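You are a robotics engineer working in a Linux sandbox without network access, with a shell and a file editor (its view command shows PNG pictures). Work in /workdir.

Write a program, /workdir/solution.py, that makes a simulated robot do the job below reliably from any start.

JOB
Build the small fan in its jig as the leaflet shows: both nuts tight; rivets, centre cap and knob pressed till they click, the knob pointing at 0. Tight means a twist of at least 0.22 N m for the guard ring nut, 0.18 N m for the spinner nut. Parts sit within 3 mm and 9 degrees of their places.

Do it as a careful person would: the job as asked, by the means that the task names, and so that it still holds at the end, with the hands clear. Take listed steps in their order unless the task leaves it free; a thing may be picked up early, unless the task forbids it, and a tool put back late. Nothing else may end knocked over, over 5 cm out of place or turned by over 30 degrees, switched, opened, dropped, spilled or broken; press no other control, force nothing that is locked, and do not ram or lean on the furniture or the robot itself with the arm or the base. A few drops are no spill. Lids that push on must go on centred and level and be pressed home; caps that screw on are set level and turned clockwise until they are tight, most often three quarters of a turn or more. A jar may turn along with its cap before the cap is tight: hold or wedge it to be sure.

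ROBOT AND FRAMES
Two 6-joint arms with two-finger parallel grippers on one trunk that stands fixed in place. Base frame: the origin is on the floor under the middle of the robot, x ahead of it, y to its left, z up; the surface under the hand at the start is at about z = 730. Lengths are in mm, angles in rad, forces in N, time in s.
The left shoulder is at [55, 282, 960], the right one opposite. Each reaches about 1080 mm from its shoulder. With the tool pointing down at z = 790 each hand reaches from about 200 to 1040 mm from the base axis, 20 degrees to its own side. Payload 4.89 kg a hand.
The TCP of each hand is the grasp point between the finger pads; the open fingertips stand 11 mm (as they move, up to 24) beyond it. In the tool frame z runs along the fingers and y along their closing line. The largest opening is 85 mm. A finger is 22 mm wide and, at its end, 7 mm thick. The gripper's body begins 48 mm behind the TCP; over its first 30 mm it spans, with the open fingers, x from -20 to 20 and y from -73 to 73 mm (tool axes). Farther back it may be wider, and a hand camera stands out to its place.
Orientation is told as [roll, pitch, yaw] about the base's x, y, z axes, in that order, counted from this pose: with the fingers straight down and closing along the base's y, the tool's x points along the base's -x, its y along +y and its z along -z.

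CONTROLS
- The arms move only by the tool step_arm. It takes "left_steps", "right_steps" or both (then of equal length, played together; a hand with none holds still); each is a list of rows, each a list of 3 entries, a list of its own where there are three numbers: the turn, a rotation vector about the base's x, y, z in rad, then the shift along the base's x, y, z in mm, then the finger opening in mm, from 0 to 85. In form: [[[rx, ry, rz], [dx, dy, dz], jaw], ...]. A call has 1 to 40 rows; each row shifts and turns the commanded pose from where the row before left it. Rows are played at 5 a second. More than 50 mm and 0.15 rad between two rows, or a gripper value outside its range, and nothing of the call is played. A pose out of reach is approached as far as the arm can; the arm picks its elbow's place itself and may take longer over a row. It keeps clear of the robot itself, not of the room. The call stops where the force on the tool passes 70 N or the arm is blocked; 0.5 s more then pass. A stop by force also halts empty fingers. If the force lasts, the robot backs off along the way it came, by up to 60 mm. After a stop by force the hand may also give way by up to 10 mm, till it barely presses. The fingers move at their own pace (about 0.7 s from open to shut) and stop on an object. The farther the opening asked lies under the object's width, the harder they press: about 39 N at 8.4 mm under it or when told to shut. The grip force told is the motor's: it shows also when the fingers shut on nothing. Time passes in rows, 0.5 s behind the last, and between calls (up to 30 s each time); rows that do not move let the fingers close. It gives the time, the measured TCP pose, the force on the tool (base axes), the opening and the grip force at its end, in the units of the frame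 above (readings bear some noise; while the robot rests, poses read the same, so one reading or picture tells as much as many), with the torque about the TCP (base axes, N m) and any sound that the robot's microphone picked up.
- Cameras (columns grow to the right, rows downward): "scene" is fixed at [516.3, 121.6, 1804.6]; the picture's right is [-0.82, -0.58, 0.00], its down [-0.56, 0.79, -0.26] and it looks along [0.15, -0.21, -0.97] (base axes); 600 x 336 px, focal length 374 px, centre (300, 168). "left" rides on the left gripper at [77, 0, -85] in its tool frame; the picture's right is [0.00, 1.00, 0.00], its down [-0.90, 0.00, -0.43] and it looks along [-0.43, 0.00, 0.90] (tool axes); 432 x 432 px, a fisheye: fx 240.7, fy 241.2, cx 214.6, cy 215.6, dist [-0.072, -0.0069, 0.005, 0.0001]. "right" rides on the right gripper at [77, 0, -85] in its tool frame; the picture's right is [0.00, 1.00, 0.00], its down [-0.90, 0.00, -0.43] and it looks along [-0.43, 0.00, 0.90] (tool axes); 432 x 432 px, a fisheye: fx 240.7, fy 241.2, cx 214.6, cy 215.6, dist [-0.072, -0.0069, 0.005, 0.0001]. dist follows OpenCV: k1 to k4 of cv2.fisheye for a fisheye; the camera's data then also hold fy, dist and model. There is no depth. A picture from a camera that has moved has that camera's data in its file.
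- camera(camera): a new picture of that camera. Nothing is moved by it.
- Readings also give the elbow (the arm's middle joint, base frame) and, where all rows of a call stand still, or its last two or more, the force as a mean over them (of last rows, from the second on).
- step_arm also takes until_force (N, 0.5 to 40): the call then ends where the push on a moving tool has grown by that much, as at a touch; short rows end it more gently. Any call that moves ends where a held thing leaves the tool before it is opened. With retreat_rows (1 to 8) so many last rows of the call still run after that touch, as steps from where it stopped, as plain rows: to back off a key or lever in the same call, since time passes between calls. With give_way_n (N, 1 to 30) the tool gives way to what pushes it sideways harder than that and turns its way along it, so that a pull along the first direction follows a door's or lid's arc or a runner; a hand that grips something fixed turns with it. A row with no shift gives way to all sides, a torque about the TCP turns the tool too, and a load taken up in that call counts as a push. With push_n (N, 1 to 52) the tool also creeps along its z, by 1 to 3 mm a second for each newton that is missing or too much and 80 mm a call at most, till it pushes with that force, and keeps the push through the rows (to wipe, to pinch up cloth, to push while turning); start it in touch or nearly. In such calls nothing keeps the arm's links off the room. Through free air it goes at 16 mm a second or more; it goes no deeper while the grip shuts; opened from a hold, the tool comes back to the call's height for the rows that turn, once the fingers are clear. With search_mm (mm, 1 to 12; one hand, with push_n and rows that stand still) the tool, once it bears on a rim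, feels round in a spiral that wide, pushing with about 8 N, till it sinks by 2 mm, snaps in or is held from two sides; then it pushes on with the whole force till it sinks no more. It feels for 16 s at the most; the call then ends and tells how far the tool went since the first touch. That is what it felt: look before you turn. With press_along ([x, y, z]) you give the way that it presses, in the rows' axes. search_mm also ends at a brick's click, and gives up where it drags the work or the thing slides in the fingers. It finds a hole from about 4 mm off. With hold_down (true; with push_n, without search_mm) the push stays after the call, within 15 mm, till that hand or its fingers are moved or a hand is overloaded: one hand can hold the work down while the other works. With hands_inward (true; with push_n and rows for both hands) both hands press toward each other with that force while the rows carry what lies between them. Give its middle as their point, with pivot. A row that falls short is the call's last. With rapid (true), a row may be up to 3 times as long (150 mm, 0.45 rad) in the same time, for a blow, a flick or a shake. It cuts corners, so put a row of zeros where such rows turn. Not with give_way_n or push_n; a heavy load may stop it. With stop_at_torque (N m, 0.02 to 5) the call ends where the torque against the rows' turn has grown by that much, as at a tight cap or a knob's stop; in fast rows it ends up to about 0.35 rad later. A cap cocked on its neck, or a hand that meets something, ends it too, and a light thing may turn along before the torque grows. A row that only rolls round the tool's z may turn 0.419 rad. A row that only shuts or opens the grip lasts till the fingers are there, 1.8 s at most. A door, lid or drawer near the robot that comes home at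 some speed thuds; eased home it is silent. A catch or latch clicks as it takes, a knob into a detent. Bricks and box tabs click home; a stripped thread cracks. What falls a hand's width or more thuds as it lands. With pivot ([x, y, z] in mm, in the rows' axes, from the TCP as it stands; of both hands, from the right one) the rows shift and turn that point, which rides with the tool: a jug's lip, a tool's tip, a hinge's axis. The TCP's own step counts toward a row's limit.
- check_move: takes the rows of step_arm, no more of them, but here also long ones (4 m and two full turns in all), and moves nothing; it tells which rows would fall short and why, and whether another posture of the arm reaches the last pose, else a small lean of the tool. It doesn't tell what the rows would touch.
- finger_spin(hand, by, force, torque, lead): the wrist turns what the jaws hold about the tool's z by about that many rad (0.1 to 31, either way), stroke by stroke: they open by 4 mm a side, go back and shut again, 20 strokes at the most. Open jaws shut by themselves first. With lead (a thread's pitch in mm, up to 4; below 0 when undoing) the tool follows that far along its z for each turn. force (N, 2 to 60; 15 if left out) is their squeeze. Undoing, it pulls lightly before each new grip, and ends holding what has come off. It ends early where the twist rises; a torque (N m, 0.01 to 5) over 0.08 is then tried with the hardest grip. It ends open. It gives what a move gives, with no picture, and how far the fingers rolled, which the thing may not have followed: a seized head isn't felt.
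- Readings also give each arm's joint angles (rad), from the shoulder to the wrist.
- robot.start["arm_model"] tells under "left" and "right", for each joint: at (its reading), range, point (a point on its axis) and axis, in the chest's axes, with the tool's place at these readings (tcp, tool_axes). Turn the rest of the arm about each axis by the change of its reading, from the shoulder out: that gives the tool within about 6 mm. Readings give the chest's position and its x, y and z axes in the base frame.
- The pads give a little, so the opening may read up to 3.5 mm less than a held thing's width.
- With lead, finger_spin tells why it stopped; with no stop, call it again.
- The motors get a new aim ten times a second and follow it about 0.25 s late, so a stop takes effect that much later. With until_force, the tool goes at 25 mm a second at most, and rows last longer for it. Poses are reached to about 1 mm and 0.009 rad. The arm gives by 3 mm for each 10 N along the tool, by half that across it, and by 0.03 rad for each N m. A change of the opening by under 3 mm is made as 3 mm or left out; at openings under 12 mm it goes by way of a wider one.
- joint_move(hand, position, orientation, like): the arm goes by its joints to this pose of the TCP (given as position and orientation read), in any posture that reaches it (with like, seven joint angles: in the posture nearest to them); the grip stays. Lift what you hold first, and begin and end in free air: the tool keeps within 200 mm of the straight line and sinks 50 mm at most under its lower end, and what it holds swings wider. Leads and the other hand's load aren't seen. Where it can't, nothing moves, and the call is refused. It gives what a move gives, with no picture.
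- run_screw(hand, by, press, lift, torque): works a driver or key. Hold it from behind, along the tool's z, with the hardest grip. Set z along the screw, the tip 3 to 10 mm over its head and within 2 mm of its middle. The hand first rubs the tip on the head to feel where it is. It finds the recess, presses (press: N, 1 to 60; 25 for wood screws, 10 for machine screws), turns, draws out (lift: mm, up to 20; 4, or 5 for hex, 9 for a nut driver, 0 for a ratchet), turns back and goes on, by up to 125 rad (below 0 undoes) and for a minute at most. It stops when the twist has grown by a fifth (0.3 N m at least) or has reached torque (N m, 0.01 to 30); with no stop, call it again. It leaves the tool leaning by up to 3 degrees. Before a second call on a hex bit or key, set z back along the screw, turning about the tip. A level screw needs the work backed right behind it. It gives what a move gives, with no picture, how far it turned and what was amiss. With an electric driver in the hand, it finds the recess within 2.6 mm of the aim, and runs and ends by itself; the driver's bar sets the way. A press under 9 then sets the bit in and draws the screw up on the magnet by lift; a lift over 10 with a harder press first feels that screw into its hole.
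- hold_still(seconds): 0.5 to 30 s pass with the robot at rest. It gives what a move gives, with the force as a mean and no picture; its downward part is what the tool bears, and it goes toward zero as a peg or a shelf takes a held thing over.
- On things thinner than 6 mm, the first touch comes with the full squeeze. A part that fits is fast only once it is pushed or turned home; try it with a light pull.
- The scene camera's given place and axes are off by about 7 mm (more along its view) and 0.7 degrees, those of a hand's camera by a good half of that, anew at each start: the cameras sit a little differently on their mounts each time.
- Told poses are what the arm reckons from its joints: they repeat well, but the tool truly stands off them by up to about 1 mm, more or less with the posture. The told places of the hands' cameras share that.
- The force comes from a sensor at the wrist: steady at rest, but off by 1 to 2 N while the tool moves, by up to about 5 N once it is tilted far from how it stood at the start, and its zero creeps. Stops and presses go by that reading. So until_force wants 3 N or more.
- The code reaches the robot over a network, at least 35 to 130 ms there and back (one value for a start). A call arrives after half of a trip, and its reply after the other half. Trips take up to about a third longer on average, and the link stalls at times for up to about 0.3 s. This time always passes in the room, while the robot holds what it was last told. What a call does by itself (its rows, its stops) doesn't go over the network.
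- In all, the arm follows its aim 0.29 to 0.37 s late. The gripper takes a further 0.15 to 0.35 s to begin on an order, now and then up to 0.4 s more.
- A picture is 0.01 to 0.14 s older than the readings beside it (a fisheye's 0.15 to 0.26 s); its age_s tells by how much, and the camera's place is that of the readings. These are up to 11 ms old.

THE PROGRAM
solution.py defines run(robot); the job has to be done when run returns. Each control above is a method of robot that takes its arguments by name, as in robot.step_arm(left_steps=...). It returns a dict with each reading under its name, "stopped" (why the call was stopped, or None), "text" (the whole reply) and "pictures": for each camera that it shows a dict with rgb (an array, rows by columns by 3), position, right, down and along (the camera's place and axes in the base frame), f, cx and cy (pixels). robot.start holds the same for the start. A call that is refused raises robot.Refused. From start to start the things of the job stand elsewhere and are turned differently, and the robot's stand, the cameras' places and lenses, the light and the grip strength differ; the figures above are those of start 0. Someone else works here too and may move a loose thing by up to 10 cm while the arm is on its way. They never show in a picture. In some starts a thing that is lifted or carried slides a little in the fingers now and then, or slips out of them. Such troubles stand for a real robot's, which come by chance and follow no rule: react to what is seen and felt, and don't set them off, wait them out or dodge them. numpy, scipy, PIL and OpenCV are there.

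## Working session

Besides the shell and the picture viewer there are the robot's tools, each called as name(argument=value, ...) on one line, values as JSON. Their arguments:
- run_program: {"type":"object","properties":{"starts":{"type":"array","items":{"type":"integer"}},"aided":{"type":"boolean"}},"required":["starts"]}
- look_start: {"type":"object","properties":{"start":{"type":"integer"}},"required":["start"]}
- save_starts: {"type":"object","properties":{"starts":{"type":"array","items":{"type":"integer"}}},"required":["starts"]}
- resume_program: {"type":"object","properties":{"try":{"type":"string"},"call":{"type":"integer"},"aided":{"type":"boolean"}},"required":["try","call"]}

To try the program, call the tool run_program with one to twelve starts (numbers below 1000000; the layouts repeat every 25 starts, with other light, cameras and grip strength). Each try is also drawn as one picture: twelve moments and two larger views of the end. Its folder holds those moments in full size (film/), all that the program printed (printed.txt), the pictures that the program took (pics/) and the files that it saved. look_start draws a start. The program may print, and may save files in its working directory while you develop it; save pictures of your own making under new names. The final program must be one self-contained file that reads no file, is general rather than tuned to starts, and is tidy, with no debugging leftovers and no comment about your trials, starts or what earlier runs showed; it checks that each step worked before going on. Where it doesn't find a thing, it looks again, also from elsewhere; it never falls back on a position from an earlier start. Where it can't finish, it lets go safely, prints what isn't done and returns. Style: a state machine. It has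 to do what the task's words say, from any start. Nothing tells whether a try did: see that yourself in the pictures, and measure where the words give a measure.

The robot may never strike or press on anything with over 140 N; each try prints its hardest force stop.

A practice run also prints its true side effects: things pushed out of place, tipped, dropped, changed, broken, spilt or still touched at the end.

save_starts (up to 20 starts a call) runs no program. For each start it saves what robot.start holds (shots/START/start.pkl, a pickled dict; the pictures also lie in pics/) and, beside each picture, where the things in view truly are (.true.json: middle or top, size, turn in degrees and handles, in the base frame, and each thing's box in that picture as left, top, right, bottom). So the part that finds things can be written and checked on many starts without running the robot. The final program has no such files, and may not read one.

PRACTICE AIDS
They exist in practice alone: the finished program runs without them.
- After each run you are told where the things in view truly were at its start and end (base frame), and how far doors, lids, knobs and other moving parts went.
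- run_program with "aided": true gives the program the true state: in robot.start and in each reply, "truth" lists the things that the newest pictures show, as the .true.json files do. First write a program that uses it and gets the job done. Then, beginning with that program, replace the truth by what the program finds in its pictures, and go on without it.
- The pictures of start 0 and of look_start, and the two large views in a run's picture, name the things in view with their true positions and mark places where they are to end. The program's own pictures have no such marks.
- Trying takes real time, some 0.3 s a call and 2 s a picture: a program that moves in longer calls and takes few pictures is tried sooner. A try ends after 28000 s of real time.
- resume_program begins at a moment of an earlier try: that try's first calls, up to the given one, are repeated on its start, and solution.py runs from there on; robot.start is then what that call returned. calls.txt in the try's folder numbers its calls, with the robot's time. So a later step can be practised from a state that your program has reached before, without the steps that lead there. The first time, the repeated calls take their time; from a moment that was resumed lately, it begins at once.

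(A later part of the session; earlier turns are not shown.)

```bash
cd /workdir && cat src/i_job.py
```

```text
# ---------------------------------------------------------------- the job

Thread = namedtuple("Thread", "pitch torque")
CLICK = "click"
# How far a part that is let go in its seat may be off: sideways, upward, tilted and turned.
Leeway = namedtuple("Leeway", "aside up tilt turn")
# entry: how far above its seat the part may first meet something.  rest: how far above it the part stands,
# at most, once it has gone in and before it is fastened.
Step = namedtuple("Step", "part entry rest fastening leeway")
STEPS = [Step(BASKET, 48.0, 2.5, None, Leeway(3.0, 2.0, 0.025, 0.016)),
         Step(RING_NUT, 45.0, 15.0, Thread(2.0, 0.34), None),
         Step(HUB, 27.0, 2.5, None, Leeway(3.0, 3.5, 0.1, 0.12)),
         *[Step(BLADE, 17.5, 3.0, None, Leeway(4.5, 5.0, 0.2, 0.12))] * 3,
         Step(SPINNER, 10.0, 9.5, Thread(1.0, 0.29), None),
         Step(GRILLE, 14.0, 3.5, None, Leeway(3.0, 2.0, 0.025, 0.03)),
         *[Step(RIVET, 16.0, 4.0, CLICK, None)] * 4,
         Step(CAP, 13.0, 3.0, CLICK, Leeway(3.0, 5.0, 0.1, np.pi)),
         Step(KNOB, 14.0, 3.0, CLICK, Leeway(3.0, 5.0, 0.1, 0.09))]
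# Each part's seat: the part that it is centred on (else the motor), and its height.
SEATS = {BASKET: (None, 84.0), RING_NUT: (None, 87.0), HUB: (None, 105.0), SPINNER: (HUB, 123.0),
         GRILLE: (BASKET, 127.5), CAP: (GRILLE, 160.0)}
BLADE_SEAT, RIVET_SEAT, KNOB_SEAT = np.array([14.7, 0.0, 3.0]), 120.0, 46.0
# A lying rivet's pose in the jig frame as it goes from the right hand to the left.
HANDOVER = pose([-100.0, -180.0, 185.0], turn([-np.pi / 4, 0, 0])) @ pose(yaw=np.pi / 2)
MOST_SETBACKS = 9
TO_SEAT, TO_BOARD, TO_HOLE, TO_LEFT_HAND = "seat", "board", "hole", "left hand"


class Assembly:
    """The state machine.  Each state is a method that returns the next state; a setback leads to `recover`."""

    def __init__(self, robot):
        self.robot, self.cell = robot, Cell(robot)
        self.fan = None                  # the motor's frame; the fan has some play in its jig
        self.setbacks, self.sweep = 0.0, []
        self.found = None                # the loose part that is being dealt with
        self.plan = self.errand = self.goal = None
        self.held, self.misfits = None, 0    # its pose in the tool frame, and its failures to go in from this grip

    def run(self, state=None):
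        state = state or self.survey
        while state:
            try:
                state = state()
            except (Setback, self.robot.Refused) as trouble:
                print(f"{self.step.part.name if self.step else 'end'}: {trouble}")
                self.setbacks += 1
                state = self.recover if self.setbacks < MOST_SETBACKS + 4 else self.report

    # ---- what is where

    @property
    def step(self):
        return STEPS[len(self.cell.built)] if len(self.cell.built) < len(STEPS) else None

    def wanted(self):
        return Counter(step.part for step in STEPS[len(self.cell.built):])

    def pose_of(self, part):
        return next(found.pose for found in self.cell.built if found.part is part)

    def seats(self):
        """The poses in which the present step's part may end."""
        part = self.step.part
        if part is BLADE:
            return self.vacant([P @ pose(BLADE_SEAT) for P in HUB.turns(self.pose_of(HUB))])
        if part is RIVET:
            return RIVET.turns(self.holes()[0])
        if part is KNOB:
            return [self.fan @ pose([*DIAL[:2], KNOB_SEAT])]
        base, height = SEATS[part]
        return part.turns(level(self.pose_of(base) if base else self.fan, self.fan[2, 3] + height))

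    def vacant(self, seats):
        return [P for P in seats if all(distance(P, found.pose) > 8 for found in self.cell.built)]

    def holes(self):
        """The seats that still lack a rivet, the farthest from the left arm first."""
        tabs = apply(self.pose_of(GRILLE), GRILLE.tabs())
        seats = self.vacant([level(pose(tab), self.fan[2, 3] + RIVET_SEAT) for tab in tabs])
        return sorted(seats, key=lambda P: -distance(P, pose(self.cell.left.reach.base)))

    def follow_fan(self, views):
        """Move the fan, with all that is built on it and the goal, to where the views show its outer guard."""
        cell = self.cell
        guards = [found for found in cell.built if isinstance(found.part, Guard)]
        if guards and self.step.part is not GRILLE:
            before = guards[-1].pose
            P, share = fit(views, guards[-1].part.border, before, (1.5, 1.5, 0.3, 0.002, 0.002, 0.008), search=3)
            if share > 0.3:
                shift = level(P, before[2, 3]) @ inverse(before)
                cell.built = [found._replace(pose=shift @ found.pose) for found in cell.built]
                self.fan, self.goal = shift @ self.fan, shift @ self.goal

    def view_fan(self):
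        """Two views of the part that was put in last."""
        part = self.step.part
        target = apply(self.goal, part.middle) if part is KNOB else self.fan[:3, 3] + UP * POST_TOP
        views = self.cell.look_twice(self.plan.hand, target, max(part.viewing, 170.0), 0.0)
        self.follow_fan(views)
        return views

    def above_seat(self, T):
        """How far the held part is above its goal when the tool is at T."""
        return (T @ self.held)[2, 3] - self.goal[2, 3]

    # ---- handling

    def holding(self):
        width = self.plan.grasp.width
        return width - min(3.6, 0.6 * width) < self.plan.hand.width < width + 3.5

    def check_grip(self):
        if not self.holding():
            raise Setback(f"the fingers are {self.plan.hand.width:.1f} mm apart, not on the part")

    def lift(self, ways=(3, 7, 12, 18, 26), rest=2):
        hand = self.plan.hand
        hand.glide([self.cell.within_reach(hand, raised(hand.aim, way)) for way in ways], rest)

    def let_go(self, P):
        """Open the fingers and lift them clear; the part is then loose at that pose."""
        hand = self.plan.hand
        self.held, self.found = None, Found(self.found.part, P, SURE)
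        self.cell.loose.append(self.found)
        hand.grip(max(hand.width, self.plan.grasp.width + LETTING_GO))
        self.lift()

    def bring(self, height):
        """Carry the held part to that height above its goal, and see how it sits in the fingers."""
        cell, part, hand = self.cell, self.found.part, self.cell.take(self.plan.hand)
        cell.travel(hand, cell.within_reach(hand, raised(self.goal @ inverse(self.held), height)),
                    apply(self.held, part.body()))
        self.check_grip()
        view = hand.picture()
        self.held, _ = in_hand(view, part, self.held)
        return view

    def look_over(self, target):
        self.cell.take_stock(self.cell.look(self.cell.hand_for(target), target, 280.0), self.wanted())

    # ---- states: finding and taking a part

    def survey(self):
        """Find the jig and see what lies around it."""
        cell = self.cell
        cell.survey()
        for place in SWEEP[:4]:
            self.look_over(apply(cell.jig, [*place, 20.0]))
        cell.unseen, self.fan = 0.0, cell.jig
        return self.find

    def find(self):
        """Choose a loose part of the step's kind; if none is known, look over the table for one."""
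        cell, part = self.cell, self.step.part
        if self.setbacks >= MOST_SETBACKS:
            return self.finish
        in_the_way = [found for found in cell.loose if part is BASKET and self.setbacks < 3 and found.trust > 0.6
                      and not isinstance(found.part, Guard) and under_guard(cell, centre_of(found), found.part.radius)]
        known = in_the_way or [found for found in cell.loose if found.part is part]
        if known:
            self.found = max(known, key=lambda found: found.trust - 0.25 * tilt_of(found.pose))
            return self.examine
        if not self.sweep:
            last = centre_of(self.found) if self.found else cell.jig[:3, 3]
            places = [apply(cell.jig, [*place, 20.0]) for place in SWEEP]
            self.sweep = sorted([np.array([*last[:2], places[0][2]]), *places], key=lambda p: np.linalg.norm(p - last))
        self.look_over(self.sweep.pop(0))
        if not self.sweep and not any(found.part is part for found in cell.loose):
            self.setbacks += 2
            raise Setback("it is not in sight")
        return self.find

    def examine(self):
        """Measure the chosen part's pose from two sides."""
        cell, part, centre = self.cell, self.found.part, centre_of(self.found)
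        views = cell.look_twice(cell.hand_for(centre), centre, part.viewing)
        cell.take_stock(views[-1], self.wanted())
        if centre[2] - cell.jig[2, 3] > 50:
            found = Found(part, *fit(views, part.shape, self.found.pose, (4, 4, 4, 0.08, 0.08, 0.1), (5, 4, 3, 2, 1.5), 8))
        else:
            found = locate(views, part, part.guesses(cell, centre), 10)
            found = locate(views, part, part.guesses(cell, centre_of(found)), 4) if found.trust > 0.1 else found
        seen = found.trust > LEAST_TRUST
        cell.loose = [other for other in cell.loose if other is not self.found and (
            other.part is not part or np.linalg.norm(centre_of(other) - (centre_of(found) if seen else centre)) > 9)]
        if not seen:
            self.setbacks += 0.34
            return self.find
        cell.loose.append(found)
        self.found, self.sweep = found, []
        return self.choose_grasp

    def choose_grasp(self):
        """Plan the move to the seat; where no grasp serves both ends, to a halt on the way."""
        cell, step, found = self.cell, self.step, self.found
        if found.part is not step.part:
            self.errand, self.plan = TO_BOARD, plan_aside(cell, found)
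        else:
            lying = step.part is RIVET and tilt_of(found.pose) > 0.5
            goals, headroom = ([cell.jig @ HANDOVER], 0.0) if lying else (self.seats(), step.entry)
            self.errand, self.plan = TO_LEFT_HAND if lying else TO_SEAT, plan_move(cell, found, goals, headroom, True)
            if not self.plan and step.part is RIVET and not lying:
                self.errand, self.plan = TO_HOLE, plan_move(cell, found, RIVET.turns(self.holes()[-1]), headroom, True)
            if not self.plan:
                self.errand, self.plan = TO_BOARD, plan_halt(cell, found, goals, headroom)
        if not self.plan:
            cell.loose = [other for other in cell.loose if other is not found] + [found._replace(trust=0.1)]
            raise Setback("no grasp fits")
        self.goal = self.plan.goal
        self.setbacks += 0.0 if self.errand == TO_SEAT else 0.25
        return self.pick

    def pick(self):
        """Look once more from just above the part, grip it and lift it."""
        cell, part, plan = self.cell, self.found.part, self.plan
        hand, P = cell.take(plan.hand), plan.pick @ inverse(plan.grasp.tool)
        cell.travel(hand, backed(plan.pick, APPROACH), rest=0)
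        hand.jaw = plan.opening
        hand.glide([], rest=6)
        seen, share = fit([hand.picture()], part.shape, P, (3, 3, 0.2, 0.005, 0.005, 0.03), (3, 2, 1.5), 6,
                          pose(apply(P, part.middle)))
        if share < 0.3:
            raise Setback("it is no longer where it was")
        pick = seen @ plan.grasp.tool
        hand.settle(backed(pick, 14.0), 0.7)
        if hand.touch(pick[:3, 3] - hand.aim[:3, 3], 5.0, 2.0) and distance(hand.at, pick) > 2.5:
            raise Setback("the fingers met something on the way down")
        shift = (hand.at[:3, 3] - pick[:3, 3]) @ pick[:3, :3] * [1, 0, 1]
        hand.grip(0)
        self.check_grip()
        self.held, self.misfits = inverse(plan.grasp.tool @ pose(shift)), 0
        cell.loose = [other for other in cell.loose if other is not self.found]
        if self.step.fastening is CLICK and distance(seen, self.goal) < 3.0 and hand.touch(UP * 4.0, 4.0, 1.0):
            self.let_go(self.goal)       # it withstands a light pull in its seat: it is home
            return self.accept
        self.lift((2, 5, 9, 14, 19, 25, 32), rest=1)
        self.check_grip()
        return self.onward()

    def onward(self):
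        """The state that goes on with the held part."""
        return {TO_BOARD: self.lay_down, TO_LEFT_HAND: self.hand_over}.get(self.errand, self.carry)

    def hand_over(self):
        """The left hand takes the rivet by its head, from the right hand that holds it by its shank."""
        cell, giver, taker = self.cell, self.cell.right, self.cell.left
        self.bring(0.0)
        grasp = RIVET.grasps(pose())[0]
        pick = giver.at @ self.held @ pose(yaw=np.pi) @ grasp.tool
        taker.jaw = opening = grasp.width + 14.0
        cell.travel(taker, pick @ pose(-UP * 90))
        taker.move(pick @ pose(-UP * 30), 20.0)
        taker.settle(pick @ pose(-UP * 14), 0.7)
        if taker.touch(pick[:3, 3] - taker.aim[:3, 3], 5.0, 2.0) and distance(taker.at, pick) > 2.5:
            taker.move(pick @ pose(-UP * 90), 20.0)
            raise Setback("the left hand's fingers met something")
        taker.grip(0)
        if abs(taker.width - grasp.width) > 3.5:
            taker.grip(opening)
            taker.move(pick @ pose(-UP * 90), 20.0)
            raise Setback("the left hand did not get hold of it")
        giver.grip(self.plan.grasp.width + 14.0)
        self.plan, self.held = self.plan._replace(hand=taker, grasp=grasp, opening=opening), inverse(grasp.tool)
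        taker.move(pick @ pose(-UP * 60), 10.0)
        return self.choose_hole

    def choose_hole(self):
        """The next hole if the hand reaches it; else any that it reaches, as a halt for the other hand."""
        cell, plan = self.cell, self.plan
        for self.errand, holes in ((TO_SEAT, self.holes()[:1]), (TO_HOLE, self.holes()[1:])):
            _, goal = plan_put(cell, plan.hand, plan.grasp, [P for hole in holes for P in RIVET.turns(hole)],
                               self.step.entry, cell.rings())
            if goal is not None:
                self.goal = goal
                return self.carry
        return self.put_back

    # ---- states: building it in

    def carry(self):
        """Bring the part over its seat, and see where the seat is now."""
        part = self.step.part
        view = self.bring(self.step.entry + 5.0)
        self.follow_fan([view.past(apply(view.tool @ self.held, part.body()))])
        if part is BLADE:
            for P in [view.tool @ self.held] + [found.pose for found in self.cell.built if found.part is BLADE]:
                view = view.past(apply(P, BLADE.root()))
            self.follow_seat(view, HUB.shape, self.pose_of(HUB), (1.5, 1.5, 0.3, 0.012, 0.012, 0.04))
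        if part is KNOB:
            view = view.past(apply(view.tool @ self.held, KNOB.body()))
            self.follow_seat(view, dial_shape, self.fan @ pose(DIAL), (1.5, 1.5, 0.2, 1e-3, 1e-3, 1e-3))
        return self.insert

    def follow_seat(self, view, shape, before, give):
        P, share = fit([view], shape, before, give)
        if share > 0.3:
            self.goal = P @ inverse(before) @ self.goal

    def insert(self):
        """Lower the part into its seat, feeling for the way in if it bears on a rim."""
        step, hand = self.step, self.plan.hand
        hand.clicked, self.misfits = False, self.misfits + 1
        hand.settle(raised(self.goal @ inverse(self.held), step.entry), 0.4 if step.part is BLADE else 0.7)
        hand.touch(-UP * (step.entry + 2.5), 4.0, 1.5)
        on_post = POST_TOP - RIVET_SEAT + 1.3 if step.part is RIVET else 0.0
        if self.above_seat(hand.at) > max(step.rest, on_post) or step.part is CAP:
            hand.press(6.0 if step.part is BLADE else 8.0, search_mm=2.0 if step.part is BLADE else 3.5)
        if step.rest < self.above_seat(hand.at) < on_post:
            self.draw_to_post()
        self.check_grip()
        if self.above_seat(hand.at) > step.rest:
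            raise Setback(f"it stands {self.above_seat(hand.at):.1f} mm above its seat")
        if isinstance(step.fastening, Thread):
            return self.screw
        if step.part is RIVET:
            self.goal = level(hand.at @ self.held, self.goal[2, 3])
        self.let_go(raised(self.goal, 2.5 * (step.fastening is CLICK)))
        if step.part is not RIVET:
            return self.inspect
        return self.accept if hand.clicked else self.find if self.errand == TO_HOLE else self.press_home

    def draw_to_post(self):
        """A rivet that is through the tabs may bear on the post under them: draw it over the post's bore."""
        hand = self.plan.hand
        posts = apply(self.cell.jig, POSTS) - (hand.at @ self.held)[:3, 3]
        way = posts[np.argmin(np.linalg.norm(posts, axis=1))] * [1, 1, 0]
        hand.touch(way + unit(way), 9.0, 1.0)
        hand.touch(-UP * 6.0, 4.0, 1.0)

    def screw(self):
        """Run the nut down its thread stroke by stroke, slowly at the last, then tighten it.

        The strokes are made about the jig's axis, which draws the fan to the middle of the posts.
        """
        hand, thread, width = self.plan.hand, self.step.fastening, self.plan.grasp.width
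        hand.move(raised(hand.aim, -1.0))
        for _ in range(16):
            near = self.above_seat(hand.at) < thread.pitch + 0.7
            if not hand.twist(hand.room_to_turn(1), 0.1 if near else 0.35, thread.pitch, stop_at_torque=0.12):
                break
            if self.above_seat(hand.at) < -2.0:
                break
            hand.grip(width + 10.0)
            hand.move(shifted(hand.aim, (self.cell.jig - hand.aim)[:3, 3] * [1, 1, 0]), rest=0)
            hand.twist(-hand.room_to_turn(-1), 0.4)
            hand.grip(width - 3.0)
        for _ in range(3):
            hand.spin(by=4.0, force=20.0, torque=thread.torque, lead=thread.pitch)
            if hand.stopped:
                break
        gap = self.above_seat(hand.at)
        if "torque asked for" not in hand.stopped or gap > 3.0:
            print(f"{self.step.part.name}: it is not tight, {gap:.1f} mm above its seat")
            return self.unscrew
        self.let_go(self.goal)
        self.view_fan()
        return self.accept

    def unscrew(self):
        """Turn a nut that did not run true back off its thread, to set it on anew."""
        hand, thread = self.plan.hand, self.step.fastening
        self.setbacks += 1
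        while self.above_seat(hand.at) < self.step.rest - 1.0:
            before = hand.at
            hand.spin(by=-20.0, force=30.0, lead=-thread.pitch)
            if distance(before, hand.at) < thread.pitch:
                break
        hand.grip(0)
        return self.recover

    def inspect(self):
        """See from two sides that the part sits in its seat."""
        step, leeway, views = self.step, self.step.leeway, self.view_fan()
        P, share = fit(views, step.part.shape, self.goal, (3, 3, 2, 0.04, 0.06, 0.06), (5, 4, 3, 2, 1.5), 4)
        if share < 0.25:
            raise Setback("it cannot be seen in its seat")
        shift, turned = P[:3, 3] - self.goal[:3, 3], abs(wrap(yaw_of(P) - yaw_of(self.goal)))
        if (np.linalg.norm(shift[:2]) > leeway.aside or shift[2] > leeway.up or tilt_of(P) > leeway.tilt
                or turned > leeway.turn + 0.005 * self.setbacks):
            raise Setback("it does not sit true in its seat")
        self.goal = level(P, self.goal[2, 3])
        return self.press_home if step.fastening is CLICK and not self.plan.hand.clicked else self.accept

    def press_home(self):
        """Press on the part's top with the shut fingertips till it clicks."""
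        cell = self.cell
        hand, T = plan_press(cell, self.goal[:3, 3] + UP * self.step.part.height, cell.rings(without=self.found))
        self.plan, hand.clicked, hand.jaw = self.plan._replace(hand=cell.take(hand)), False, 0.0
        cell.travel(hand, raised(T, 10.0), rest=5)
        hand.touch(-UP * 13.0, 4.0, 1.5)
        for force in (30.0, 51.0, 52.0):
            if not hand.clicked:
                hand.press(force)
        self.lift((4, 12, 22))
        if not hand.clicked:
            raise Setback("it did not click")
        return self.accept

    def accept(self):
        """The step is done."""
        cell = self.cell
        cell.loose = [other for other in cell.loose if other is not self.found]
        cell.built.append(Found(self.step.part, self.goal, SURE))
        self.found, self.setbacks = None, 0.0
        return self.find if self.step else self.finish

    # ---- states: setting down, recovering and ending

    def lay_down(self):
        """Set the held part down at its goal on the board."""
        hand = self.plan.hand
        self.misfits += 1
        self.bring(18.0)
        hand.settle(raised(self.goal @ inverse(self.held), 14.0), 0.7)
        hand.touch(-UP * 18.0, 4.0, 1.5)
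        self.let_go(self.found.part.settled(self.goal))
        return self.find

    def put_back(self):
        """Choose a place for the held part, to let go of it and take it anew."""
        cell, plan, part = self.cell, self.plan, self.found.part
        grasp = plan.grasp._replace(tool=inverse(self.held))
        held = Found(part, plan.hand.at @ self.held, SURE)
        places = [part.turns(self.found.pose)] + [resting(held, floor) for floor in free_places(cell, held)[:30]]
        for goals in places:
            _, goal = plan_put(cell, plan.hand, grasp, goals, APPROACH, cell.rings())
            if goal is not None:
                self.errand, self.goal = TO_BOARD, goal
                return self.lay_down
        raise Setback("there is no place to put it down")

    def recover(self):
        """Get the hand clear, then try again from where things stand, or give up."""
        if self.fan is None:
            return self.survey if self.setbacks < 3 else self.finish
        if self.step and self.plan:
            hand = self.plan.hand
            hand.play([], rest=4)
            if self.held is not None and not self.holding():
                self.found, self.held = Found(self.found.part, hand.at @ self.held, 0.0), None
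            if self.held is None:
                hand.grip(max(hand.width, self.plan.opening) if hand.width > 1 else 0)
            self.lift()
        if self.held is not None:
            return self.onward() if self.misfits < 2 and self.setbacks < MOST_SETBACKS else self.put_back
        return self.find if self.step else self.finish

    def finish(self):
        for hand in (self.cell.right, self.cell.left):
            self.cell.park(hand)
        return self.report

    def report(self):
        missing = [step.part.name for step in STEPS[len(self.cell.built):]]
        print("Not done: " + ", ".join(missing) if missing else "The fan is built.")


def run(robot):
    Assembly(robot).run()
```

```bash
cd /workdir && cat dev/harness.py dev/main.py dev/off.py dev/sim.py dev/lg.sh dev/sum.sh build.sh tmp/tplan.py tmp/body.py tmp/th2.py; ls runs; ls
```

```text
# ================= development harness (not part of the final program)
import pickle, os, sys, time as _time
np.set_printoptions(suppress=True, linewidth=200, precision=2)
LOG = open('log.txt', 'w', buffering=1)
def note(*a): print(*a, file=LOG)
class Spy:
    def __init__(s, robot, n=0): s.r = robot; s.n = n; s.start = robot.start; s.Refused = robot.Refused; s.truth = robot.start.get('truth'); s.last = robot.start; s.start.setdefault('arm_model', pickle.load(open('/workdir/shots/0/start.pkl','rb'))['arm_model'])
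    def __getattr__(s, name):
        def call(**kw):
            r = getattr(s.r, name)(**kw); s.n += 1
            if 'truth' in r: s.truth = r['truth']
            if name == 'camera': note('#%d camera %s' % (s.n, kw['camera'])); return r
            if name == 'check_move': note('#%d check_move' % s.n, r['text'][:200]); return r
            s.last = r
            h = kw.get('hand') or ('left' if 'left_steps' in kw else 'right' if 'right_steps' in kw else getattr(s, 'h', 'right')); s.h = h
            o = {k: (np.round(v, 2).tolist() if not isinstance(v, (str, bool)) else v) for k, v in kw.items() if not k.endswith('_steps') and k != 'hand'}
            rows = kw.get(h + '_steps'); d = '' if rows is None else '%dr d%s j%.0f' % (len(rows), np.round(np.sum([q[1] for q in rows], 0), 1).tolist(), rows[-1][2])
            extra = [l for l in r['text'].split('\n') if not l.startswith(('left_', 'right_', 'time', 'chest', 'left joints', 'right joints'))]
            f = lambda v: ','.join('%g' % x for x in v)
            note('#%d t%.0f %s %s %s %s-> %s o %s F %s T %s w %g/%.0f %s' % (s.n, r['time'], h[0].upper(), '' if name == 'step_arm' else name, d, o or '', f(r[h + '_position']), f(r[h + '_orientation']), f(r[h + '_wrist_force']), f(r[h + '_torque']), r[h + '_grip_width'], r[h + '_finger_force'], ' | '.join(extra)))
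            return r
        return call
    def __getstate__(s): return {}
    def __setstate__(s, d): pass
_picture = Hand.picture
def _spy_picture(self):
    v = _picture(self); v.n = self.robot.n
    pickle.dump(dict(name=self.name, rgb=v.rgb, told=v.told, mount=self.mount, at=self.at, width=self.width, focal=v.focal, centre=v.centre, dist=v.dist, truth=self.robot.truth), open('v%04d.pkl' % v.n, 'wb'))
    return v
Hand.picture = _spy_picture
def truth_of(robot, name): return [t for t in robot.truth if t['name'] == name]
class _P(pickle.Pickler):
    def persistent_id(s, o):
        if isinstance(o, Spy): return 'spy'
        if (isinstance(o, type) or callable(o) and hasattr(o, '__code__')) and getattr(o, '__qualname__', '') in globals() and globals()[o.__qualname__] is o and o.__module__ == Spy.__module__: return o.__qualname__
def checkpoint(c, label='', extra=None):
    n = c.robot.n
    with open('ck%04d.pkl' % n, 'wb') as f: _P(f).dump((c, extra))
    pass
def restore(robot, run, n):
    import glob
    d = glob.glob('/workdir/runs/%03d_*' % run)[0]; spy = Spy(robot, n)
    class U(pickle.Unpickler):
        def persistent_load(s, k): return spy if k == 'spy' else globals()[k]
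    c, extra = U(open(d + '/ck%04d.pkl' % n, 'rb')).load()
    return spy, c, extra
def true_pose(robot, name, k=0):
    t = truth_of(robot, name)[k]; note('TRUTH', name, t['centre'], t['yaw'], t['tilt'])
    return pose(np.array(t['centre'], float) - UP * t['size'][2] / 2, yaw=np.radians(t['yaw'] + 90))
def dev_pick(c, h, P, z, width, yaw=0.0, lean=0.0, jaw=0, extra=16):
    """grip part at P (bottom frame) with the fingertips at height z over its bottom"""
    G = tool_pose([0, 0, z], yaw, lean) @ pose([0, 0, -fingertip(width)])
    W = pose(P[:3, 3]) @ G
    h.grip(width + extra); c.travel(h, raised(W, 35)); h.picture()
    h.move(W, stride=6, until_force=8); h.grip(jaw); h.picture(); h.move(raised(h.aim, 40), stride=10, rest=2); h.picture()
    return inverse(P) @ W
def spin(h, **kw):
    h.read(h.robot.finger_spin(hand=h.name, **kw)); h.aim = h.at; h.jaw = h.width
_play = Hand.play
def _spy_play(self, *a, **k):
    r = _play(self, *a, **k); d, w = difference(self.aim, self.at)
    if np.abs(d).max() > 0.9 or np.abs(w).max() > 0.01: note('   off aim', d.round(1), w.round(3).tolist())
    return r
Hand.play = _spy_play
NAMES={BASKET:'white guard basket',RING_NUT:'guard ring nut',HUB:'rotor hub',BLADE:'rotor blade',SPINNER:'spinner nut',GRILLE:'green-rimmed grille',RIVET:'push rivet',CAP:'centre cap',KNOB:'dial knob'}
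PARTS={p.name:p for p in NAMES}
_pid=_P.persistent_id
_P.persistent_id=lambda s,o: 'part:'+o.name if isinstance(o,Part) else _pid(s,o)
def restore(robot, run, n):
    import glob
    d=glob.glob('/workdir/runs/'+run)[0]; spy=Spy(robot,n)
    class U(pickle.Unpickler):
        def persistent_load(s,k): return spy if k=='spy' else PARTS[k[5:]] if k.startswith('part:') else globals()[k]
    a,_=U(open(d+'/ck%04d.pkl'%n,'rb')).load(); return a
def vs_truth(a,part,P):
    L=[t for t in (a.robot.truth or []) if t['name']==NAMES[part]]; c=apply(P,[38,0,4] if part is BLADE else UP*part.height/2)
    s='%s@%s t%.0f'%(part.name,apply(inverse(a.cell.jig),c).round(1).tolist(),np.degrees(tilt_of(P)))
    if not L: return s
    t=min(L,key=lambda t:np.linalg.norm(t['centre']-c))
    y=np.degrees(wrap(yaw_of(P)-np.radians(t['yaw']+90*(part is not BLADE)),2*np.pi/part.folds)) if part.folds else 0
    return s+' err%s truetilt %s dyaw %.0f'%((c-t['centre']).round(1).tolist(),t['tilt'],y)
def _wrap(name):
    f=getattr(Assembly,name)
    def g(self,*A,**K):
        note('STATE',name,'n',self.robot.n,'t%.0f'%self.robot.last['time'])
        if name in('find','choose_grasp','carry','recover') : checkpoint(self,name)
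        try: r=f(self,*A,**K)
        except (Setback,self.robot.Refused) as e: note('SETBACK',name,self.robot.n,e); raise
        if name=='examine': note('EXAM',r.__name__,'%.2f'%self.found.trust,vs_truth(self,self.found.part,self.found.pose))
        if name=='survey': note('LOOSE',[(x.part.name,round(float(x.trust),2),apply(inverse(self.cell.jig),centre_of(x))[:2].round().tolist()) for x in self.cell.loose])
        if name=='choose_grasp':
            p=self.plan; d=lambda T:'%.0f/%.0f'%(np.degrees(np.arccos(min(1,-T[2,2]))),np.degrees(p.hand.reach.solve(T).roll))
            note('PLAN',p.hand.name,'cost %.2f w %.0f open %.0f'%(p.cost,p.grasp.width,p.opening),'pick',d(p.pick),'put',d(p.goal@p.grasp.tool),self.errand)
        if name=='carry': note('HELD',vs_truth(self,self.found.part,self.plan.hand.at@self.held),'vs plan',np.r_[difference(inverse(self.plan.grasp.tool),self.held)].round(2).tolist())
        return r
    g.__name__=name; setattr(Assembly,name,g)
for _n in 'survey find examine choose_grasp pick hand_over choose_hole carry insert screw unscrew inspect press_home lay_down put_back recover finish'.split(): _wrap(_n)
_accept=Assembly.accept
def _acc(self):
    F=[(t['centre'],t['yaw']) for t in self.robot.truth or [] if t['name']=='small fan body']
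    note('DONE',len(self.cell.built),'t%.0f'%self.robot.last['time'],vs_truth(self,self.step.part,self.goal),'fan',apply(inverse(self.cell.jig),self.fan[:3,3])[:2].round(1),'%.1f'%np.degrees(yaw_of(self.fan)-yaw_of(self.cell.jig)),F); return _accept(self)
Assembly.accept=_acc
_fit=fit
def fit(views,shape,guess,sigma,reaches=(4,3,2,1.5),search=0,about=None):
    P,sh=_fit(views,shape,guess,sigma,reaches,search,about); who=sys._getframe(1).f_code.co_name
    if who not in('locate','spot_jig'):
        note('FIT',who,[v.n for v in views],'share %.2f'%sh,np.r_[difference(guess,P)].round(2).tolist())
        nm=getattr(getattr(shape,'__self__',None),'name','dial'); pickle.dump((nm,guess,P,[v.n for v in views]),open('fit%04d_%s_%s.pkl'%(views[0].n,who,nm[:3]),'wb'))
    return P,sh
def run(robot):
    if RESUME: a=restore(robot,*RESUME[:2]); a.run(getattr(a,RESUME[2]))
    else: Assembly(Spy(robot)).run()
RESUME=None
"""offline helpers: loads the program's sources"""
import glob,pickle,types,json,sys
for f in sorted(glob.glob('/workdir/src/*.py')): exec(compile(open(f).read(),f,'exec'))
np.set_printoptions(suppress=True,linewidth=200,precision=2)
def RUN(n): return glob.glob('/workdir/runs/%03d_*'%n)[0] if isinstance(n,int) else n
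def loadv(run,n=None,mount=None):
    f=run if n is None else RUN(run)+'/v%04d.pkl'%n
    d=pickle.load(open(f,'rb')); T=d['told']
    pic=dict(rgb=d['rgb'],f=d['focal'][0],fy=d['focal'][1],cx=d['centre'][0],cy=d['centre'][1],dist=d['dist'],right=T[:3,0],down=T[:3,1],along=T[:3,2],position=T[:3,3])
    v=View(pic,types.SimpleNamespace(mount=d['mount'] if mount is None else mount,at=d['at'],width=d['width'])); v.truth=d['truth']; v.name=d['name']; v.n=int(f[-8:-4]); return v
def allv(run): return [loadv(f) for f in sorted(glob.glob(RUN(run)+'/v*.pkl'))]
def startv(s,h):
    d=pickle.load(open(f'/workdir/shots/{s}/start.pkl','rb')); r,p,y=d[h+'_orientation']
    return View(d['pictures'][h],types.SimpleNamespace(mount=np.zeros(6),at=tool_pose(d[h+'_position'],y,-p,r),width=85))
def overlay(v,items=(),centre=None,half=60,scale=4,mask=False,label=''):
    im=v.rgb[...,::-1].copy()
    if mask: im[v.free==0]=im[v.free==0]//2+np.array([90,0,90],np.uint8)
    im=cv2.resize(im,None,fx=scale,fy=scale,interpolation=cv2.INTER_CUBIC)
    for shape,T in items:
        for e in shape(apply(inverse(T),v.eye)):
            for p in v.project(apply(T,e.points)): cv2.circle(im,tuple(np.round(((p+.5)*scale-.5)*4).astype(int)),4,(0,0,255),-1,cv2.LINE_AA,2)
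    if centre is not None:
        c=v.project(centre) if len(centre)==3 else np.array(centre); c=np.clip(c,half,431-half).astype(int)
        im=im[int((c[1]-half)*scale):int((c[1]+half)*scale),int((c[0]-half)*scale):int((c[0]+half)*scale)].copy()
    cv2.putText(im,'%s %s'%(getattr(v,'n',''),label),(4,14),0,0.5,(0,255,255),1,cv2.LINE_AA)
    return im
def grid(v,T,ax,hw,hh,res,step=5):
    u,w={'z':([0,-1,0],[-1,0,0]),'x':([0,-1,0],[0,0,-1]),'y':([1,0,0],[0,0,-1])}[ax]
    A,B=np.meshgrid(np.arange(-hw,hw+1e-6,res),np.arange(-hh,hh+1e-6,res))
    uv=v.project(apply(T,A[...,None]*np.array(u)+B[...,None]*np.array(w))).astype(np.float32)
    im=cv2.remap(v.rgb,uv[...,0],uv[...,1],cv2.INTER_CUBIC)[...,::-1].copy(); ov=im.copy()
    for a in np.arange(-(hw//step)*step,hw+1,step): x=int(round((a+hw)/res)); cv2.line(ov,(x,0),(x,im.shape[0]),(255,255,0),1)
    for b in np.arange(-(hh//step)*step,hh+1,step): y=int(round((b+hh)/res)); cv2.line(ov,(0,y),(im.shape[1],y),(255,255,0),1)
    im=cv2.addWeighted(im,0.75,ov,0.25,0)
    for a in np.arange(-(hw//step)*step,hw+1,step): cv2.putText(im,'%g'%(a*sum(u)+0),(int((a+hw)/res)+2,12),0,0.4,(0,255,255),1)
    for b in np.arange(-(hh//step)*step,hh+1,step): cv2.putText(im,'%g'%(b*sum(w)+0),(2,int((b+hh)/res)-2),0,0.4,(0,255,255),1)
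    return im
def sheet(ims,cols,out='/workdir/tmp/m.png'):
    H=max(i.shape[0] for i in ims); W=max(i.shape[1] for i in ims)
    ims=[cv2.copyMakeBorder(i,0,H-i.shape[0]+3,0,W-i.shape[1]+3,cv2.BORDER_CONSTANT) for i in ims]
    while len(ims)%cols: ims.append(np.zeros_like(ims[0]))
    cv2.imwrite(out,np.vstack([np.hstack(ims[i:i+cols]) for i in range(0,len(ims),cols)]))
def truth(s):
    out=[]
    for c in ['scene','left','right']:
        for t in json.load(open(f'/workdir/shots/{s}/pics/000_{c}.true.json'))['things']:
            if not any(o['name']==t['name'] and o['centre']==t['centre'] for o in out): out.append(t)
    return out
def views_of(r):
    out={}
    for l in open(f'/workdir/runs/{r}/log.txt'):
        if l.startswith('VIEW'): _,n,lab=l.strip().split(' ',2); out.setdefault(lab,[]).append(loadv('/workdir/runs/'+r,int(n)))
    return out
def jig_of(r): return pickle.load(open(f'/workdir/runs/{r}/jig.pkl','rb'))
exec(open('/workdir/dev/off.py').read())
import time
NAMES={'white guard basket':BASKET,'guard ring nut':RING_NUT,'rotor hub':HUB,'rotor blade':BLADE,'spinner nut':SPINNER,'green-rimmed grille':GRILLE,'push rivet':RIVET,'centre cap':CAP,'dial knob':KNOB}
SH={BASKET:'B',RING_NUT:'N',HUB:'H',BLADE:'b',SPINNER:'S',GRILLE:'G',RIVET:'r',CAP:'C',KNOB:'K'}
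def ctr(part,P): return apply(P,[38,0,4] if part is BLADE else UP*part.height/2)
def fake(s,jig=None):
    r=types.SimpleNamespace(start=pickle.load(open(f'/workdir/shots/{s%25}/start.pkl','rb')),Refused=KeyError)
    a=Assembly(r); b=[t for t in truth(s%25) if t['name']=='small fan body'][0]
    a.cell.jig=pose([b['centre'][0]+83,b['centre'][1],730]) if jig is None else jig; a.cell.unseen=0; return a
#!/bin/bash
# lg.sh rundir [from call] [to call] [width]
grep -v "^left_\|^right_\|^chest\| camera \(left\|right\)\|^time" /workdir/runs/$1/log.txt | sed 's/the commanded pose now lies.*//; s/the force on the tool changed by as much as was asked/TOUCH/; s/stopped in row/row/; s/ (\(right\|left\) hand)//' | awk -v n=${2:-0} -v m=${3:-99999} 'BEGIN{p=(n==0)} /^#/{k=substr($1,2)+0; if(k>=n)p=1; if(k>m)p=0} p' | cut -c1-${4:-330}
#!/bin/bash
grep -E "^(SETBACK|PLAN|EXAM|HELD|DONE|FIT|LOOSE)" /workdir/runs/$1/log.txt | cut -c1-${2:-190}
#!/bin/bash
# build.sh [dev files]: without one, the plain program
cd /workdir
if [ -n "$1" ]; then cat src/*.py dev/harness.py dev/main.py $(for f in "$@"; do [ $f != dev/main.py ] && echo $f; done) > solution.py; else cat src/*.py > solution.py; fi
python3 - <<'P'
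import ast,builtins,symtable
s=open('/workdir/solution.py').read(); t=symtable.symtable(s,'s','exec')
known={x.get_name() for x in t.get_symbols() if x.is_assigned() or x.is_imported() or x.is_namespace()}|set(dir(builtins))
def walk(t):
    for x in t.get_symbols():
        if x.is_global() and x.is_referenced() and x.get_name() not in known: print('UNDEFINED',x.get_name(),'in',t.get_name())
    for c in t.get_children(): walk(c)
walk(t); print('built',s.count('\n'),'lines')
P
exec(open('/workdir/dev/sim.py').read())
def why(a):
    c=a.cell; f=a.found; P=f.pose; R=c.rings(without=f)
    print('  FAIL',f.part.name,apply(inverse(c.jig),centre_of(f)).round(1),'dir %.0f tilt %.0f'%(np.degrees(np.arctan2(P[1,2],P[0,2])),np.degrees(tilt_of(P))),end=' ')
    print('best clearance',max(max([c.clearance(h,Q@g.tool,g.width+4,R,0.7) if c.reaches(h,Q@g.tool) else -99 for Q in f.part.turns(P) for h in c.hands_for(f)]) for g in f.part.grasps(P)))
lean=lambda T:int(round(np.degrees(np.arccos(min(1,-T[2,2])))))
for s in map(int,sys.argv[1:]):
    a=fake(s); c=a.cell; a.fan=c.jig; t0=time.time()
    for t in truth(s):
        if t['name'] not in NAMES: continue
        part=NAMES[t['name']]; cen=np.array(t['centre'],float); y=np.radians(t['yaw'])
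        if part is RIVET:
            mid=cen+(5*heading(y)*np.sin(np.radians(t['tilt'])))
            P=min(part.guesses(c,mid),key=lambda P:abs(np.degrees(tilt_of(P))-t['tilt'])/20+abs(ctr(part,P)[2]-cen[2])/3+(5<t['tilt']<170)*abs(wrap(np.arctan2(P[1,2],P[0,2])-y)))
        else:
            P=min(part.guesses(c,cen+[15,0,0]*np.array(part is BLADE)),key=lambda P:abs(np.degrees(tilt_of(P))-t['tilt']))
            if part is not BLADE: P=P@pose(yaw=y+np.pi/2-yaw_of(P))
        c.loose.append(Found(part,P,1.0))
    out=[]
    while a.step:
        a.find(); part=a.found.part
        for k in range(5):
            try: a.choose_grasp()
            except Setback: out.append(SH[part]+':FAIL'); why(a); c.loose=[f for f in c.loose if f.pose is not a.found.pose]; a.goal=a.seats()[0]; break
            p=a.plan; c.loose=[f for f in c.loose if f is not a.found]; gap=(p.opening-p.grasp.width)/2
            put=p.goal@p.grasp.tool
            out.append('%s%s%s%s%s'%(SH[part],p.hand.name[0].upper(),'' if gap>6 else '(%d)'%gap,'' if lean(p.pick)+lean(put)<3 else '%d>%d'%(lean(p.pick),lean(put)),{TO_SEAT:'',TO_HOLE:'~h',TO_BOARD:'~b',TO_LEFT_HAND:'~L'}[a.errand]))
            if a.errand==TO_LEFT_HAND:
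                a.plan=p._replace(hand=c.left,grasp=RIVET.grasps(pose())[0]); r=a.choose_hole()
                out[-1]+={TO_SEAT:'',TO_HOLE:'~h'}[a.errand]+('!' if r.__name__!='carry' else '')
            if a.errand==TO_SEAT: break
            a.found=Found(part,part.settled(a.goal) if a.errand!=TO_HOLE else raised(a.goal,2.5),2.0); c.loose.append(a.found)
            if part is not a.step.part: break
        if part is a.step.part: a.accept()
    print(s,' '.join(out),'%.0fs'%(time.time()-t0),flush=True)
import pickle,glob,sys
for r in sys.argv[1:]:
    last={}; print(r)
    for f in sorted(glob.glob(f'/workdir/runs/{r}/v*.pkl')):
        t=pickle.load(open(f,'rb'))['truth']; out=[]
        for x in t:
            k={'small fan body':'F','white guard basket':'B','green-rimmed grille':'G','fan jig board':'J'}.get(x['name'])
            if k:
                v='%g,%g,%g y%g t%g'%(*x['centre'],x['yaw'],x['tilt'])
                if last.get(k)!=v: out.append(k+':'+v); last[k]=v
        if out: print(f[-7:-4],'  '.join(out))
exec(open('/workdir/dev/sim.py').read())
PARTS={p.name:p for p in SH}; TN={v:k for k,v in NAMES.items()}
for r in sys.argv[1:]:
  for f in sorted(glob.glob(f'/workdir/runs/{r}/fit*_bring_*.pkl')):
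    name,guess,P,ns=pickle.load(open(f,'rb')); part=PARTS[name]; v=loadv('/workdir/runs/'+r,ns[0])
    held=inverse(v.tool)@guess; t0=time.time()
    pads=v.tool@pose([0,0,fingertip(v.opening)-5])
    c,cs=fit([v],part.shape,guess,(1.0,0.5,0.4,0.01,0.012,part.play),(4,3,2,1.5),0,pads)
    h,sh=in_hand(v,part,held); Q=v.tool@h
    t=min([t for t in v.truth if t['name']==TN[part]],key=lambda t:np.linalg.norm(t['centre']-ctr(part,Q)))
    y=lambda P:np.degrees(wrap(yaw_of(P)-np.radians(t['yaw']+90*(part is not BLADE)),2*np.pi/part.folds)) if part.folds else 0
    print(ns[0],name[:8],'close %.2f'%cs,(ctr(part,c)-t['centre']).round(1),'%.1f'%y(c),'' if sh==cs else 'WIDE %.2f %s %.1f tilt %.0f/%d'%(sh,(ctr(part,Q)-t['centre']).round(1),y(Q),np.degrees(tilt_of(Q)),t['tilt']))
002_start1
004_start10
005_start10
006_start3
007_start3
008_start18
009_start18
010_start18
011_start10
012_start10
013_start10
014_start10
015_start10
016_start10
017_start10
018_start28
018_start34
018_start36
018_start39
018_start44
018_start48
019_start10
019_start2
019_start9
020_start2
021_start2
022_start100
022_start101
022_start102
022_start103
022_start107
022_start114
build.sh
dev
pics
runs
shots
solution.py
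src
start0
tmp
```

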